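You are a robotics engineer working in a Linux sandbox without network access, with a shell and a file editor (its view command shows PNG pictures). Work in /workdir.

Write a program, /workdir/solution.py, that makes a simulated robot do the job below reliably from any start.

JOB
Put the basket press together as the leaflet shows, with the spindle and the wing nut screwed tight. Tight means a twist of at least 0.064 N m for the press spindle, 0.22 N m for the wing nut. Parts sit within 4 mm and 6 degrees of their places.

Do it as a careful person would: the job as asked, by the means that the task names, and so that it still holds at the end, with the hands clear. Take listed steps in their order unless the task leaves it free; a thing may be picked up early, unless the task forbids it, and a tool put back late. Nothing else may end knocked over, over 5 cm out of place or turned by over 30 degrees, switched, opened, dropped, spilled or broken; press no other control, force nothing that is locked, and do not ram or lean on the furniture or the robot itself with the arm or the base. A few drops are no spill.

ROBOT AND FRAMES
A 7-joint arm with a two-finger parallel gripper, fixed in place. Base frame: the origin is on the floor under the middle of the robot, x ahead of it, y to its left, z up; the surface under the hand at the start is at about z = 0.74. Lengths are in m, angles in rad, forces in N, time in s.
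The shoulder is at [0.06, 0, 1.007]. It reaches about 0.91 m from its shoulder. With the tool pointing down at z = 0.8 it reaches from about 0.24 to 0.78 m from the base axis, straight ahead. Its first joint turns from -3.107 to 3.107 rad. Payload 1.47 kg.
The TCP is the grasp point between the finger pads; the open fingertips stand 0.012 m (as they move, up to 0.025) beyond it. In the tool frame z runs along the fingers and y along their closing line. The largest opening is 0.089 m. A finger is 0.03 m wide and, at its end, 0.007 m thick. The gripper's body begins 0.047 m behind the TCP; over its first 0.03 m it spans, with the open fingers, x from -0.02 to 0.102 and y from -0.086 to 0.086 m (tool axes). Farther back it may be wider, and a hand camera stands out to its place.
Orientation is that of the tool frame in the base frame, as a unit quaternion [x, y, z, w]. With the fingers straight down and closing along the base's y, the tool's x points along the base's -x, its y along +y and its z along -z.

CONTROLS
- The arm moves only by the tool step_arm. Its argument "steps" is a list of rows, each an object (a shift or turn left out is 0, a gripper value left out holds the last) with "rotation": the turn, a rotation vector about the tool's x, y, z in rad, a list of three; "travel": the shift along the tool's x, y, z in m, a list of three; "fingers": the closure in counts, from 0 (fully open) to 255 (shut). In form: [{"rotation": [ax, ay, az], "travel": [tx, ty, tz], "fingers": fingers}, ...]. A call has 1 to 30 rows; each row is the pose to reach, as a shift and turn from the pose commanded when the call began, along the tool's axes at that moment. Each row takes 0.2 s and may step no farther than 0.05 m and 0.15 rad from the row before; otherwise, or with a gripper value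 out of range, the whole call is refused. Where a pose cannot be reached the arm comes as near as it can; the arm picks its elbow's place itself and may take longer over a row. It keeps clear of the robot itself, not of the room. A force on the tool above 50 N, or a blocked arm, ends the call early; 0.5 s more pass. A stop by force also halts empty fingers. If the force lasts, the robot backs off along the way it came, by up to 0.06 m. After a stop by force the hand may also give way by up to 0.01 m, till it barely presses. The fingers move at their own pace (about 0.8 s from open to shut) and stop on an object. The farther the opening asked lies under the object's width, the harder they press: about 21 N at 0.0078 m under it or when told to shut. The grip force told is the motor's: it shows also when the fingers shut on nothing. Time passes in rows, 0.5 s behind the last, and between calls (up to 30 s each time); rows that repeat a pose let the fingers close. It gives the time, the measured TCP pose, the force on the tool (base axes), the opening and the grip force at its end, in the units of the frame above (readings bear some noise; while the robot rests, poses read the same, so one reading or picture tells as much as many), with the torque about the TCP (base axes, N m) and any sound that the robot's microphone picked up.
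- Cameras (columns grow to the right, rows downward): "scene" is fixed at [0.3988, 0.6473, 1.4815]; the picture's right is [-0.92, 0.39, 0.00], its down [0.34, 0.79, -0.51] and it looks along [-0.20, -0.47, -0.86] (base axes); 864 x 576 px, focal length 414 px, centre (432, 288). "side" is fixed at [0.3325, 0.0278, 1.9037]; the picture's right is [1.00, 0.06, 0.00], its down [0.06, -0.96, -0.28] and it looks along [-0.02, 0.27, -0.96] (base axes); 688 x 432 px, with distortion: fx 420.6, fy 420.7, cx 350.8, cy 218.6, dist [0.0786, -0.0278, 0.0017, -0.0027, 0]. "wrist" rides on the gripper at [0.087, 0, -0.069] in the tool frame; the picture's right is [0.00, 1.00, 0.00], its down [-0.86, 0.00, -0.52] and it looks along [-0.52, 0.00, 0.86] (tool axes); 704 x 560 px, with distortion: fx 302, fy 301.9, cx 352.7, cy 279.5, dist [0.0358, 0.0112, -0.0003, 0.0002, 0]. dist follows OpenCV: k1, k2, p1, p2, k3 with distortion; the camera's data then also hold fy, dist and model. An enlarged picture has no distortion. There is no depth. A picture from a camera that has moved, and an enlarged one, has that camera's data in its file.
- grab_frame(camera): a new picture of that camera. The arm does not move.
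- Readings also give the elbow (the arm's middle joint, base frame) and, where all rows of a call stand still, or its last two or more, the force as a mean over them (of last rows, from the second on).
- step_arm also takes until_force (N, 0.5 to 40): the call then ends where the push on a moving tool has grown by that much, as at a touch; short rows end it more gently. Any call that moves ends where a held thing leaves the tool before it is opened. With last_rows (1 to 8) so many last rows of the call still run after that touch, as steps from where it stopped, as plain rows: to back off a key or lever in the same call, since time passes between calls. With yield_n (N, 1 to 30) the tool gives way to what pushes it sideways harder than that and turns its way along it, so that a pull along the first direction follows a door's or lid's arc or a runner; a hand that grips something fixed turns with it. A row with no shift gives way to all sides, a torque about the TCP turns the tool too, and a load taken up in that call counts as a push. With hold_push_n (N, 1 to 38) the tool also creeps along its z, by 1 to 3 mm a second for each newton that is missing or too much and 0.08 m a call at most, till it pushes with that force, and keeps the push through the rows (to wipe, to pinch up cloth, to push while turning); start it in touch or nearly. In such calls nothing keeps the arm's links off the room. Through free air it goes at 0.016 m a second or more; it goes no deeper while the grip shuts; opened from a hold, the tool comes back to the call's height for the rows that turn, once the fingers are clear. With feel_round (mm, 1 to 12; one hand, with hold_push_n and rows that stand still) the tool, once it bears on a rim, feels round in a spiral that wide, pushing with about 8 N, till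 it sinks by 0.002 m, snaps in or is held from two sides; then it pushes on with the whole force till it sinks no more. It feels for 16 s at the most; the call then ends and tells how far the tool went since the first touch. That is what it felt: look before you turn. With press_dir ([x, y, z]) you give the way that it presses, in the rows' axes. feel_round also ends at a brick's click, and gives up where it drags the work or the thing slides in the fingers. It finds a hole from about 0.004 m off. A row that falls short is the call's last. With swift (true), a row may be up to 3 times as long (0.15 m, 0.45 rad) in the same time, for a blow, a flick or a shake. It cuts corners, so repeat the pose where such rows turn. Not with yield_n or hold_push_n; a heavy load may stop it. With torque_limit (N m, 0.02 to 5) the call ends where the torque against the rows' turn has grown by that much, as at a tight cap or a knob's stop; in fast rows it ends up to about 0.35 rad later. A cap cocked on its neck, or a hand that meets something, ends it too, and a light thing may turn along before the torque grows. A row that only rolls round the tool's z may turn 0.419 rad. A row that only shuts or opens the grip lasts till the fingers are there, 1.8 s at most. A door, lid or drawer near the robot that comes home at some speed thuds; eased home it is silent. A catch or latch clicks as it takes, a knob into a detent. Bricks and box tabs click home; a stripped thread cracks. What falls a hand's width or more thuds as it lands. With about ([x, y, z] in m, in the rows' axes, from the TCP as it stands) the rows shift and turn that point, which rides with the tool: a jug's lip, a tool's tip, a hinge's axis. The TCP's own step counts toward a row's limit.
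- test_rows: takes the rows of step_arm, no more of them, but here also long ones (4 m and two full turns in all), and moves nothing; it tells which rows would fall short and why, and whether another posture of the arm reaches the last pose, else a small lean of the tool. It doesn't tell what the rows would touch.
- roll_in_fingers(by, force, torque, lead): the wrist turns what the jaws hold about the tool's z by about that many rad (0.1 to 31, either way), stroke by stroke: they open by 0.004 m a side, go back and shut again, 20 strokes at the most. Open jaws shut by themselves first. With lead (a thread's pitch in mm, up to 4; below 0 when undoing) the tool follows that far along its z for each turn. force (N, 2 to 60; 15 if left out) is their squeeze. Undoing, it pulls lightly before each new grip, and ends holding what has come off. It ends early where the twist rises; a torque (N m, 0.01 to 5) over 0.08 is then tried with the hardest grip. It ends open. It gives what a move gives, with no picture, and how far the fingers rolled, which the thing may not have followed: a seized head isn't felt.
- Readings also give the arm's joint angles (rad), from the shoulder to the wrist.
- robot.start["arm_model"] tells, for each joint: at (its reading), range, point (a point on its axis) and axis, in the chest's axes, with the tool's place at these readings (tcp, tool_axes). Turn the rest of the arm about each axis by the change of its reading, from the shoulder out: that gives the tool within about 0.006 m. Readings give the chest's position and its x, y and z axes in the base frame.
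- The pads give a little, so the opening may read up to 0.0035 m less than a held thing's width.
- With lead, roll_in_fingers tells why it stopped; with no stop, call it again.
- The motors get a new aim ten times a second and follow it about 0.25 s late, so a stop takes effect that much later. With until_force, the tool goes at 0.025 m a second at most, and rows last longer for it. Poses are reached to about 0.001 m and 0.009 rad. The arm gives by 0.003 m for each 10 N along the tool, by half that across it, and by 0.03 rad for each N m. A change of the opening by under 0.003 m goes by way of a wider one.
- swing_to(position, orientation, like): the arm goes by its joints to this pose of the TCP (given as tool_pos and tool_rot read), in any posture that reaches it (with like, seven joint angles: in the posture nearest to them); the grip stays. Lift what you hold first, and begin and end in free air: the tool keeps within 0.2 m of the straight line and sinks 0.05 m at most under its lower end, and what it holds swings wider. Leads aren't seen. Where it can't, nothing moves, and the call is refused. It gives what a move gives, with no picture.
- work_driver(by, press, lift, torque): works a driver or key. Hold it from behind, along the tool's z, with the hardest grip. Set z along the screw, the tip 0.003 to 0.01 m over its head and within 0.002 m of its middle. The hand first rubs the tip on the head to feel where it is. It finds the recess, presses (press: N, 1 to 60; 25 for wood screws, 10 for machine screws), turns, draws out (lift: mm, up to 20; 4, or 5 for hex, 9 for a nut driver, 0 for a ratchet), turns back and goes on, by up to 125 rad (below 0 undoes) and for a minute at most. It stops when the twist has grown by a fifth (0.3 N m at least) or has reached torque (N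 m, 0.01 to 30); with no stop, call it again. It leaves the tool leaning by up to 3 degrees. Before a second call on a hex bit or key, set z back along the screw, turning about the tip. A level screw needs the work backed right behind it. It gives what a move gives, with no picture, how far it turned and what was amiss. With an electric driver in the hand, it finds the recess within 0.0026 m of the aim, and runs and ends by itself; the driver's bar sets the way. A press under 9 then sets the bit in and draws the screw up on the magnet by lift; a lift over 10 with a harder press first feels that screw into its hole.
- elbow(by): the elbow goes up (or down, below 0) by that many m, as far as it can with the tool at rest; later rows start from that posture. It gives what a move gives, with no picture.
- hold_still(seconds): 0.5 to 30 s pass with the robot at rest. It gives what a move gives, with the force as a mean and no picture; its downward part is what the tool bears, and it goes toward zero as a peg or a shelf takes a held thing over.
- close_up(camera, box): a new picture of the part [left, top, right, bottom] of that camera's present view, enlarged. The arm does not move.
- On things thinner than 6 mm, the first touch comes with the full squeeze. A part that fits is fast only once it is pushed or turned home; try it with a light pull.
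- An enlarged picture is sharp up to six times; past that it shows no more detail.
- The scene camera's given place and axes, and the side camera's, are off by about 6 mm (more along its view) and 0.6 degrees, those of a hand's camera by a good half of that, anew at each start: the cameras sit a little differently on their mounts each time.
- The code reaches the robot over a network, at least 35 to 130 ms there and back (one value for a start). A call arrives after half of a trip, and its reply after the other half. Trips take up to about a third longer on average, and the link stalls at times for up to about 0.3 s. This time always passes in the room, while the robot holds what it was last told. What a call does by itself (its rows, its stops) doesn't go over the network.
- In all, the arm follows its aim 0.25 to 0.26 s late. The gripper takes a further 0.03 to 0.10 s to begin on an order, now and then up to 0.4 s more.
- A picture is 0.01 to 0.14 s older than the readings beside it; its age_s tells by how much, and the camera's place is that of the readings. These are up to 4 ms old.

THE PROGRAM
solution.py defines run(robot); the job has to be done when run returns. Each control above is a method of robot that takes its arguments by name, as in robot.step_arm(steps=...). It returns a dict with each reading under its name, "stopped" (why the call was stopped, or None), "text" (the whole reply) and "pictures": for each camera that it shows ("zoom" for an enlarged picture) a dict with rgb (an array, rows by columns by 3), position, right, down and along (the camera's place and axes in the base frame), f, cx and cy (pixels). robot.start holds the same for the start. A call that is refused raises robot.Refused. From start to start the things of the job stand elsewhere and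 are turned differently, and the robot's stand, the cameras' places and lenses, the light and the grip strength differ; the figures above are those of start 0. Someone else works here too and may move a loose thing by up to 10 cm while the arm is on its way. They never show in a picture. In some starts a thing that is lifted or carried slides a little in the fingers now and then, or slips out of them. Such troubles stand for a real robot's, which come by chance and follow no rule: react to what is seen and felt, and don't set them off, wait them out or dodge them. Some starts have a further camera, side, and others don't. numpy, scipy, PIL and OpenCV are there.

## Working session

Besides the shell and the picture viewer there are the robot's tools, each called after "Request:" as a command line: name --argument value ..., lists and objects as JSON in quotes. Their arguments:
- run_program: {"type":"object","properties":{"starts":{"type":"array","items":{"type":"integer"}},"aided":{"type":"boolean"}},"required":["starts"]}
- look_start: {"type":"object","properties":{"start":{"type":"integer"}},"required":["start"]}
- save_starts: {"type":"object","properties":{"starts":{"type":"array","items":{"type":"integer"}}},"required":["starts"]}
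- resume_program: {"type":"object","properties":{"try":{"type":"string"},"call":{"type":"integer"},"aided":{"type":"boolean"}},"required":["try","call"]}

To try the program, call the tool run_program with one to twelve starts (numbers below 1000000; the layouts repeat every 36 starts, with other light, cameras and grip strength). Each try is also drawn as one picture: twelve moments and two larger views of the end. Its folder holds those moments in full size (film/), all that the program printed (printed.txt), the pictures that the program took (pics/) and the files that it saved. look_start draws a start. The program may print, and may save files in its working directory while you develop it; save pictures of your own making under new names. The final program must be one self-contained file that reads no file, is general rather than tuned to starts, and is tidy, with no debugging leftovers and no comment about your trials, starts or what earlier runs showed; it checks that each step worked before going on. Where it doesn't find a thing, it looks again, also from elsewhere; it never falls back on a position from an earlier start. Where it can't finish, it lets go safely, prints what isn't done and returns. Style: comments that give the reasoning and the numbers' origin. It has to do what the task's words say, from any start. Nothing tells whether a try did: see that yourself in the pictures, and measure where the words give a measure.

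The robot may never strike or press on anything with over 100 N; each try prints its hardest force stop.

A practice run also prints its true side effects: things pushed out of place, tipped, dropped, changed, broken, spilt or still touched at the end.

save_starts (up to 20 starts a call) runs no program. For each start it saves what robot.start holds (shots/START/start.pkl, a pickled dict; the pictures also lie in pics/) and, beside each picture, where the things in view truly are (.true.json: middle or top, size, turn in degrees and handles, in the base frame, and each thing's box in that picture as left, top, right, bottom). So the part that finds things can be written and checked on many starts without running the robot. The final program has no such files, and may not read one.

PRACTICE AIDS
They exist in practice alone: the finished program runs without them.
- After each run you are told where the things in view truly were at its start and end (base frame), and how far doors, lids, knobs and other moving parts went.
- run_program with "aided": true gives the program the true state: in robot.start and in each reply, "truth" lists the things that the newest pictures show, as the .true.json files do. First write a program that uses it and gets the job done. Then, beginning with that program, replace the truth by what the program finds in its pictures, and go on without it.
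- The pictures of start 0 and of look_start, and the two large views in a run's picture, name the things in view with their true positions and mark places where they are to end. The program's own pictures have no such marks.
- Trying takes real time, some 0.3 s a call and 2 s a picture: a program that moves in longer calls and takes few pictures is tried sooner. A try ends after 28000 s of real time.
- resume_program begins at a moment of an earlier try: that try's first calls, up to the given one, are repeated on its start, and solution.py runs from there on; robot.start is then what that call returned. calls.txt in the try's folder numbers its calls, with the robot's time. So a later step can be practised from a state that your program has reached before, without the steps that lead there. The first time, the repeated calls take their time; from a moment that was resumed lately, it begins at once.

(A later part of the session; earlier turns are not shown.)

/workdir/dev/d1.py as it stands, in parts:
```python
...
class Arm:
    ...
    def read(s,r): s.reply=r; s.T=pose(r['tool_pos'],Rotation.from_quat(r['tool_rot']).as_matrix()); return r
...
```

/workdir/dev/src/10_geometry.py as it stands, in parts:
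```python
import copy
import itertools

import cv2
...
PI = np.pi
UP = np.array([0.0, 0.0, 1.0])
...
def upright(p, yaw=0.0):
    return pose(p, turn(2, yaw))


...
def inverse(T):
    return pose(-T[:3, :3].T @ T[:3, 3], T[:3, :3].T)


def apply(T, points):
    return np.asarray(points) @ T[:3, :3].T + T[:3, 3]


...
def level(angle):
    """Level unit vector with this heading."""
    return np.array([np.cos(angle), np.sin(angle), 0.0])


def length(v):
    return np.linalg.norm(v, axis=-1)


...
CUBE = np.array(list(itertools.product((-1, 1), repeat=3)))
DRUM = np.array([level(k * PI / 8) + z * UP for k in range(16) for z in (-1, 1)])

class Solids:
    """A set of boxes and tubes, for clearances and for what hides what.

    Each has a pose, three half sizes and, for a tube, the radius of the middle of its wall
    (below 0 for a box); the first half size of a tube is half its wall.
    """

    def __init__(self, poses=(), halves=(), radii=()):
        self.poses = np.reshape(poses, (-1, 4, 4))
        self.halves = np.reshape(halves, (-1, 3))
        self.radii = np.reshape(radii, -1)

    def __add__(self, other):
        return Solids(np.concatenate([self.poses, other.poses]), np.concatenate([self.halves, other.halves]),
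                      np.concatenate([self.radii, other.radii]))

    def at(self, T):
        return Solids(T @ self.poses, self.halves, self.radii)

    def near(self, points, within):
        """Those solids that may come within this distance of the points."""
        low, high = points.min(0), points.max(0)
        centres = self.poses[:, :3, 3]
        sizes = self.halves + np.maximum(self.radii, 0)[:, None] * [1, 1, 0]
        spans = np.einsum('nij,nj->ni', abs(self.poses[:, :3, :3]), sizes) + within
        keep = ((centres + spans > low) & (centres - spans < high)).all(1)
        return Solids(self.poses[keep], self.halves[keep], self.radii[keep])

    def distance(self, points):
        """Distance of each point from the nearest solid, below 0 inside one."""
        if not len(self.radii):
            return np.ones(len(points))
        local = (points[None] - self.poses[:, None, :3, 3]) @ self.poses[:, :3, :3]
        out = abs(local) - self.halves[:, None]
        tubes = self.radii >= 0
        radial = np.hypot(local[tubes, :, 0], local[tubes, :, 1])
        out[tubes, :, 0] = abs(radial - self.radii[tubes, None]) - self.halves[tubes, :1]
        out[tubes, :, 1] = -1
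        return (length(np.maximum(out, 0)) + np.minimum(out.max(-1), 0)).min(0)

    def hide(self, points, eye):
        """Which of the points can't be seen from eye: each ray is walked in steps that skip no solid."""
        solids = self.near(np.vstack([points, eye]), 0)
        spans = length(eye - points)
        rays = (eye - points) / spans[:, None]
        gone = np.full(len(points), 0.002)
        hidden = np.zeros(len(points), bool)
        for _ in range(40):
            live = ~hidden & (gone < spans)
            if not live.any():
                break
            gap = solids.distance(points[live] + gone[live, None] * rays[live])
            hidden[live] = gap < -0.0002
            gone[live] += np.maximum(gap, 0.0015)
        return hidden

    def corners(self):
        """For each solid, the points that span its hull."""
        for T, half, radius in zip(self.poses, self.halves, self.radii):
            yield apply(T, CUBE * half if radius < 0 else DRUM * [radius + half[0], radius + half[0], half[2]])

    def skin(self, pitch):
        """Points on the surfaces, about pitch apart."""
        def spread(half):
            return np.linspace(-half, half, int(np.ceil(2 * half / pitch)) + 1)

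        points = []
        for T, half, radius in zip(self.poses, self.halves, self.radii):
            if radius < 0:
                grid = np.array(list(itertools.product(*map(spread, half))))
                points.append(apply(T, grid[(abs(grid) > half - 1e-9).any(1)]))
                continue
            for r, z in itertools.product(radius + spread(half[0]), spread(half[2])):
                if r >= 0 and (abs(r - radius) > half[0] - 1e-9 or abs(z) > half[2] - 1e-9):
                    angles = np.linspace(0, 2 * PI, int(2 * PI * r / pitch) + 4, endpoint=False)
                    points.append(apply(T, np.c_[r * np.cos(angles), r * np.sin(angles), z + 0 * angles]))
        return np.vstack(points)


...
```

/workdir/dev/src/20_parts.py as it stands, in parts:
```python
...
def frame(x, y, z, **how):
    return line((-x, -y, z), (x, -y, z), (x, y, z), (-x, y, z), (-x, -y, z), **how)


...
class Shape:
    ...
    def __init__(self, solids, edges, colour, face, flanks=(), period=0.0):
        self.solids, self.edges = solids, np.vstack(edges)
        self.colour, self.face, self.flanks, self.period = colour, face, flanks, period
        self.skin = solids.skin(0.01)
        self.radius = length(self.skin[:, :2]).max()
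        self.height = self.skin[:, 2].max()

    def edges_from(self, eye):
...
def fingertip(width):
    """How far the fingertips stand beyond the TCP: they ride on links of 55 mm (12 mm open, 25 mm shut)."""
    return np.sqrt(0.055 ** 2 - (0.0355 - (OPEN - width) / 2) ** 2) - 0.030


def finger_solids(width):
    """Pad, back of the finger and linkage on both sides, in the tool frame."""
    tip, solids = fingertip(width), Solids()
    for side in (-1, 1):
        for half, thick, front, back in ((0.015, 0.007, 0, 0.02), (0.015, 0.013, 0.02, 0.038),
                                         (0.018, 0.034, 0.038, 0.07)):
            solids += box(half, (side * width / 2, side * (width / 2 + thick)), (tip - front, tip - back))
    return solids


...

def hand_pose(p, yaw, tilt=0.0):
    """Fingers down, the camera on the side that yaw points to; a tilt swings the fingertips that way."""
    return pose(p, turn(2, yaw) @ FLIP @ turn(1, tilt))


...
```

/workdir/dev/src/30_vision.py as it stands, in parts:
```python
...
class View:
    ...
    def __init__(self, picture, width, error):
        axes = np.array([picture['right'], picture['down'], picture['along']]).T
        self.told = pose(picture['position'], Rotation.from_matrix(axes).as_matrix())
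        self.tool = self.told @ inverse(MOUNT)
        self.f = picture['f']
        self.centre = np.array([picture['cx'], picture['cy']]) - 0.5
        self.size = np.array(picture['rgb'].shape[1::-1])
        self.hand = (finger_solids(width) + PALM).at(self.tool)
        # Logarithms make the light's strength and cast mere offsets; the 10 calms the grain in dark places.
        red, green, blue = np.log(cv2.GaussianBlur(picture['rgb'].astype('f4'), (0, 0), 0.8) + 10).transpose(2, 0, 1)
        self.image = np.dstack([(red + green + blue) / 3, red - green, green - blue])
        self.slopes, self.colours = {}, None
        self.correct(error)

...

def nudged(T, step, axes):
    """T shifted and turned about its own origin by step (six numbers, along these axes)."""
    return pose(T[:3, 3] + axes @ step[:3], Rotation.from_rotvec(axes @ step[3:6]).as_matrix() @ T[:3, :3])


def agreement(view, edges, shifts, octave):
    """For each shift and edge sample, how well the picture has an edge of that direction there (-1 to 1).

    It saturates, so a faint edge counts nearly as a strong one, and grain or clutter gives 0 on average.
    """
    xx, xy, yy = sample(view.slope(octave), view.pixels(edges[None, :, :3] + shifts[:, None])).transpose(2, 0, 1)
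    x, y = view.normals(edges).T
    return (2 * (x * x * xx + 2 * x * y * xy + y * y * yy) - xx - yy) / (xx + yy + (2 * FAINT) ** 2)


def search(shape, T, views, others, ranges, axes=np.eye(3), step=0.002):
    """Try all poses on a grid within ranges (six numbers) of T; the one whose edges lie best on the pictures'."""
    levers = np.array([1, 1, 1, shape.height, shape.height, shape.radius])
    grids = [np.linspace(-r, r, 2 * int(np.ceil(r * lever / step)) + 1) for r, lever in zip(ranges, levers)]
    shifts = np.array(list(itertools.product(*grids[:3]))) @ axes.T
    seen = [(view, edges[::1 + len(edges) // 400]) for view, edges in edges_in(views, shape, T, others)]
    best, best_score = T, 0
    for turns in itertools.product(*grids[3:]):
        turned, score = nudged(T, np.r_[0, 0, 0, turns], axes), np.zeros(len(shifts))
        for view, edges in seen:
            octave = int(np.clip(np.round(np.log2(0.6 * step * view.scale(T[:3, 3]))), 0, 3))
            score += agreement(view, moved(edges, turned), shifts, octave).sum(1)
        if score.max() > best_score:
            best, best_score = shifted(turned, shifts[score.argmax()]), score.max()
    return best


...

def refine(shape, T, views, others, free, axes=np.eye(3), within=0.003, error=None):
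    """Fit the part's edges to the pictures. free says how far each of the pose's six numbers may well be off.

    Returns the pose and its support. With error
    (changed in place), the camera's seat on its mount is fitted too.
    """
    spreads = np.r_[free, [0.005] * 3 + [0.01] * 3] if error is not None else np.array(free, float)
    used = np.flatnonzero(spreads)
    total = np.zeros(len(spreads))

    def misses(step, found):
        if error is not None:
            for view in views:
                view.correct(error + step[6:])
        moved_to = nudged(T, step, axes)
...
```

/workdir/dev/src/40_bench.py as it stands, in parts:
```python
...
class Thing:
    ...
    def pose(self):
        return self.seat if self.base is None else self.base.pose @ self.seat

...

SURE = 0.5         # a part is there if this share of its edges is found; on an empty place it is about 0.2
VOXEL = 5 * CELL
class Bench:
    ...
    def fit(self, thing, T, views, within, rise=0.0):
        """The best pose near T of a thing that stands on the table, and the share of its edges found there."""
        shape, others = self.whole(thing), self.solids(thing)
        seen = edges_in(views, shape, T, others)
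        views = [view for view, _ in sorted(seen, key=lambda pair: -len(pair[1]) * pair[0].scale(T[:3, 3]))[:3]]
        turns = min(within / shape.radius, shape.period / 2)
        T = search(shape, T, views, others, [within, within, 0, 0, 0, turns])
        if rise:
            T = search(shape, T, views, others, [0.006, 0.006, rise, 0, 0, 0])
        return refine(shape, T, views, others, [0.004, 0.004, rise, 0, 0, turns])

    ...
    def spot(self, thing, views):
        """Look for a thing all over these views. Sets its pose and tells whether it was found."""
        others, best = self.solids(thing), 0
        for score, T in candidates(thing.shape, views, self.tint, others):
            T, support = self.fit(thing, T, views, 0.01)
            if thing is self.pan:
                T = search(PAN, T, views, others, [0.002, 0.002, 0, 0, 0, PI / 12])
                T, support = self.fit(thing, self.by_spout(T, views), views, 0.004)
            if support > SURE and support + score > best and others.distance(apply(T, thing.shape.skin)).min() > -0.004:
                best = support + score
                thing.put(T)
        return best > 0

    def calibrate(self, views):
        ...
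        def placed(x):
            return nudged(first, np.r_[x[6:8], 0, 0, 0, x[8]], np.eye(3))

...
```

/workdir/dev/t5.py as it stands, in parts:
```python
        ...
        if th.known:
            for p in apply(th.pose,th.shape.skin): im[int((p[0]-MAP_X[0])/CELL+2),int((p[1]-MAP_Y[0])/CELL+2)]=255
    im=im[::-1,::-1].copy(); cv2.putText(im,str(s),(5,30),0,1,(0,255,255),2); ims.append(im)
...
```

```bash
cd /workdir/dev; python3 - <<'EOF'
s=open('src/10_geometry.py').read()
old=s[s.index("class Solids:"):]
new='''class Solids:
    """A set of boxes and tubes, for clearances and for what hides what.

    Each has a pose, three half sizes and, for a tube, the radius of the middle of its wall (below 0
    for a box); the first half size of a tube is half its wall. skin holds points on the surfaces.
    """

    def __init__(self, poses=(), halves=(), radii=(), skin=()):
        self.poses, self.halves = np.reshape(poses, (-1, 4, 4)), np.reshape(halves, (-1, 3))
        self.radii, self.skin = np.reshape(radii, -1), np.reshape(skin, (-1, 3))

    def __add__(self, other):
        return joined([self, other])

    def at(self, T):
        return Solids(T @ self.poses, self.halves, self.radii, apply(T, self.skin))

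    def near(self, points, within):
        """Those solids that may come within this distance of the points."""
        centres = self.poses[:, :3, 3]
        sizes = self.halves + np.maximum(self.radii, 0)[:, None] * [1, 1, 0]
        spans = np.einsum('nij,nj->ni', abs(self.poses[:, :3, :3]), sizes) + within
        keep = ((centres + spans > points.min(0)) & (centres - spans < points.max(0))).all(1)
        return Solids(self.poses[keep], self.halves[keep], self.radii[keep])

    def distance(self, points):
        """Distance of each point from the nearest solid, below 0 inside one."""
        local = self.poses[:, :3, :3].transpose(0, 2, 1) @ (points.T - self.poses[:, :3, 3:])
        tubes = self.radii >= 0
        local[tubes, 0] = np.sqrt(local[tubes, 0] ** 2 + local[tubes, 1] ** 2) - self.radii[tubes, None]
        local[tubes, 1] = 0
        out = abs(local) - self.halves[..., None]
        return (np.sqrt((np.maximum(out, 0) ** 2).sum(1)) + np.minimum(out.max(1), 0)).min(0, initial=1)

    def gap(self, other, most=0.03):
        """The least distance from another set, or most if it is more."""
        for one, points in ((self, other.skin), (other, self.skin)):
            if len(one.skin):
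                points = points[((points > one.skin.min(0) - most) & (points < one.skin.max(0) + most)).all(1)]
                if len(points):
                    most = min(most, one.near(points, most).distance(points).min())
        return most

    def hide(self, points, eye):
        """Which of the points can't be seen from eye: each ray is walked in steps that skip no solid."""
        solids = self.near(np.vstack([points, eye]), 0)
        spans = length(eye - points)
        rays = (eye - points) / spans[:, None]
        gone = np.full(len(points), 0.002)
        hidden = np.zeros(len(points), bool)
        for _ in range(40):
            live = ~hidden & (gone < spans)
            gap = solids.distance(points[live] + gone[live, None] * rays[live])
            hidden[live] = gap < -0.0002
            gone[live] += np.maximum(gap, 0.0015)
        return hidden

    def corners(self):
        """For each solid, the points that span its hull."""
        for T, half, radius in zip(self.poses, self.halves, self.radii):
            yield apply(T, CUBE * half if radius < 0 else DRUM * [radius + half[0], radius + half[0], half[2]])


def joined(sets):
    sets = [Solids(), *sets]
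    return Solids(*(np.concatenate([getattr(one, name) for one in sets])
                    for name in ('poses', 'halves', 'radii', 'skin')))


def spaced(low, high, pitch=0.012):
    return np.linspace(low, high, int(np.ceil((high - low) / pitch)) + 1)


def box(xs, ys, zs):
    """A box between these bounds; a single number stands for minus and plus that."""
    bounds = np.array([(-b, b) if np.isscalar(b) else sorted(b) for b in (xs, ys, zs)])
    grid = np.array(list(itertools.product(*(spaced(*pair) for pair in bounds))))
    return Solids(pose(bounds.mean(1)), np.ptp(bounds, axis=1) / 2, -1, grid[(grid[..., None] == bounds).any((1, 2))])


def tube(radius, bottom, top, bore=0.0):
    wall = (radius - bore) / 2 if bore else radius
    skin = [r * level(angle) + z * UP for r in spaced(bore, radius) for z in spaced(bottom, top)
            if r == radius or z in (bottom, top) for angle in np.linspace(0, 2 * PI, int(r * 600) + 6)]
    return Solids(pose((bottom + top) / 2 * UP), (wall, wall, (top - bottom) / 2), radius - wall, skin)
'''
s=s.replace(old,new).replace("import copy\n","import copy\nimport functools\n")
open('src/10_geometry.py','w').write(s)

s=open('src/20_parts.py').read()
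s=s.replace("""        self.skin = solids.skin(0.01)
        self.radius = length(self.skin[:, :2]).max()
        self.height = self.skin[:, 2].max()
""","""        self.radius, self.height = length(solids.skin[:, :2]).max(), solids.skin[:, 2].max()
""")
old=s[s.index("def finger_solids"):s.index("def hand_pose")]
new='''@functools.lru_cache(None)
def finger_solids(width):
    """Pad, back of the finger and linkage on both sides, in the tool frame."""
    tip = fingertip(width)
    return joined(box(half, (side * width / 2, side * (width / 2 + thick)), (tip - front, tip - back))
                  for side in (-1, 1) for half, thick, front, back in
                  ((0.015, 0.007, 0, 0.02), (0.015, 0.013, 0.02, 0.038), (0.018, 0.034, 0.038, 0.07)))


PALM = box((-0.02, 0.04), 0.06, (-0.047, -0.09))
# The palm, the camera with its bracket, the gripper's body with the housing on its back, and the wrist.
HAND = (PALM + box((0.04, 0.108), 0.05, (-0.047, -0.105)) + box((-0.065, 0.045), 0.055, (-0.09, -0.15))
        + tube(0.05, -0.29, -0.15))


'''
s=s.replace(old,new)
open('src/20_parts.py','w').write(s)

s=open('src/30_vision.py').read()
s=s.replace("finger_solids(width) + PALM","finger_solids(round(width, 3)) + PALM")
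old=s[s.index("def nudged"):s.index("def agreement")]
new='''def nudged(T, step, frame):
    """T shifted and turned by step: six numbers, along and about the axes of frame."""
    return frame @ pose(step[:3], Rotation.from_rotvec(step[3:6]).as_matrix()) @ inverse(frame) @ T


'''
s=s.replace(old,new)
s=s.replace("def search(shape, T, views, others, ranges, axes=np.eye(3), step=0.002):","def search(shape, T, views, others, ranges, frame=None, step=0.002):")
s=s.replace("""    levers = np.array([1, 1, 1, shape.height, shape.height, shape.radius])
""","""    frame = pose(T[:3, 3]) if frame is None else frame
    extent = apply(inverse(frame) @ T, shape.edges[:, :3])
    levers = [1, 1, 1] + [length(np.cross(axis, extent)).max() for axis in np.eye(3)]
""")
s=s.replace("@ axes.T","@ frame[:3, :3].T").replace("np.r_[0, 0, 0, turns], axes)","np.r_[0, 0, 0, turns], frame)")
s=s.replace("def refine(shape, T, views, others, free, axes=np.eye(3), within=0.003, error=None):","def refine(shape, T, views, others, free, frame=None, within=0.003, error=None):")
s=s.replace("""    spreads = np.r_[free,""","""    frame = pose(T[:3, 3]) if frame is None else frame
    spreads = np.r_[free,""")
s=s.replace("nudged(T, step, axes)","nudged(T, step, frame)")
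open('src/30_vision.py','w').write(s)

s=open('src/40_bench.py').read()
s=s.replace("others.distance(apply(T, thing.shape.skin)).min() > -0.004","others.gap(thing.shape.solids.at(T)) > -0.004")
s=s.replace("return nudged(first, np.r_[x[6:8], 0, 0, 0, x[8]], np.eye(3))","return first @ upright((x[6], x[7], 0), x[8])")
s=s.replace("SURE = 0.5         # a part is there if this share of its edges is found; on an empty place it is about 0.2","SURE = 0.5         # support above which a part is there: parts give 0.6 to 0.9, clutter up to about 0.45")
s=s.replace(", and the share of its edges found there.",", and its support.")
open('src/40_bench.py','w').write(s)
s=open('t5.py').read().replace("th.shape.skin","th.shape.solids.skin"); open('t5.py','w').write(s)
EOF
python3 t5.py 19 31; cat ../runs/010_start23/calls.txt | tail -5; cat last.sh; sed -n 1,200p e5.py | tail -45
```

```text
19 [-0.0194 -0.0032] [ 1.8  0.2 -2.  -3.7  3.  -3.4] 0.1 1.4 4.2
     rack:0.62 foll:0.78(1.1) stan:0.76 hoop:0.82(0.8) drai:0.81(1.7) wing:0.75 wash:0.90 bloc:0.90 bloc:0.88 staves 0.8 15.7
    room 16.3
31 [-0.0302 -0.0336] [-2.5  0.4 -4.8 -4.1 -3.2 -3.1] 0.3 1.1 3.6
     rack:0.64 foll:0.87(1.2) stan:0.74 hoop:0.78(0.4) drai:0.81(1.9) wing:0.76 wash:0.91 bloc:0.83 bloc:0.91 staves 1.0 12.2
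    room 12.6
224 430.5 s step_arm
225 432.1 s hold_still
226 434.4 s step_arm
227 436.0 s hold_still
228 436.1 s close_up
d=$(ls -d /workdir/runs/* | tail -1); echo $d; cat $d/printed.txt | cut -c1-${1:-300}
def roll(a,ang,dz=0,step=.14,**kw):
    n=int(np.ceil(abs(ang)/step)); P=[(a.p+[0,0,dz*k/n],a.R@Rz(ang*k/n)) for k in range(1,n+1)]
    return a.rows(P,**kw)
def run(robot):
    a=Arm(robot); a.snap('n0',box=MID)
    c=a.mp.copy(); a.R=down(np.arctan2(a.mR[1,0],a.mR[0,0]))
    r=roll(a,np.pi/2,-.00075,torque_limit=.15); print(0,brief(r),a.q[6])
    for i in range(13):
        z=a.p[2]
        a.rows([(a.p,a.R)],fingers=cnt(.05)); 
        P=[(a.p+[0,0,.04],a.R)]; a.rows(P); roll(a,-np.pi,step=.41); 
        if i in (0,5): a.snap('up%d'%i,box=MID)
        a.move(a.p+[0,0,-.04],step=.02); r=a.rows([(a.p,a.R)],fingers=255); print(i,'grip',brief(r))
        R0=a.mR.copy()
        r=roll(a,np.pi,-.0015,torque_limit=.15); print(i,'turn',brief(r),a.q[6])
        if r['stopped']: break
    print(r['text'])
    a.snap('n1',box=MID)
    for t in (.2,.3,.35):
        r=roll(a,.6,0,step=.03,torque_limit=t); print(t,brief(r),a.q[6]); print(brief(a.r.hold_still(seconds=1)))
    a.snap('n2',box=MID)
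```

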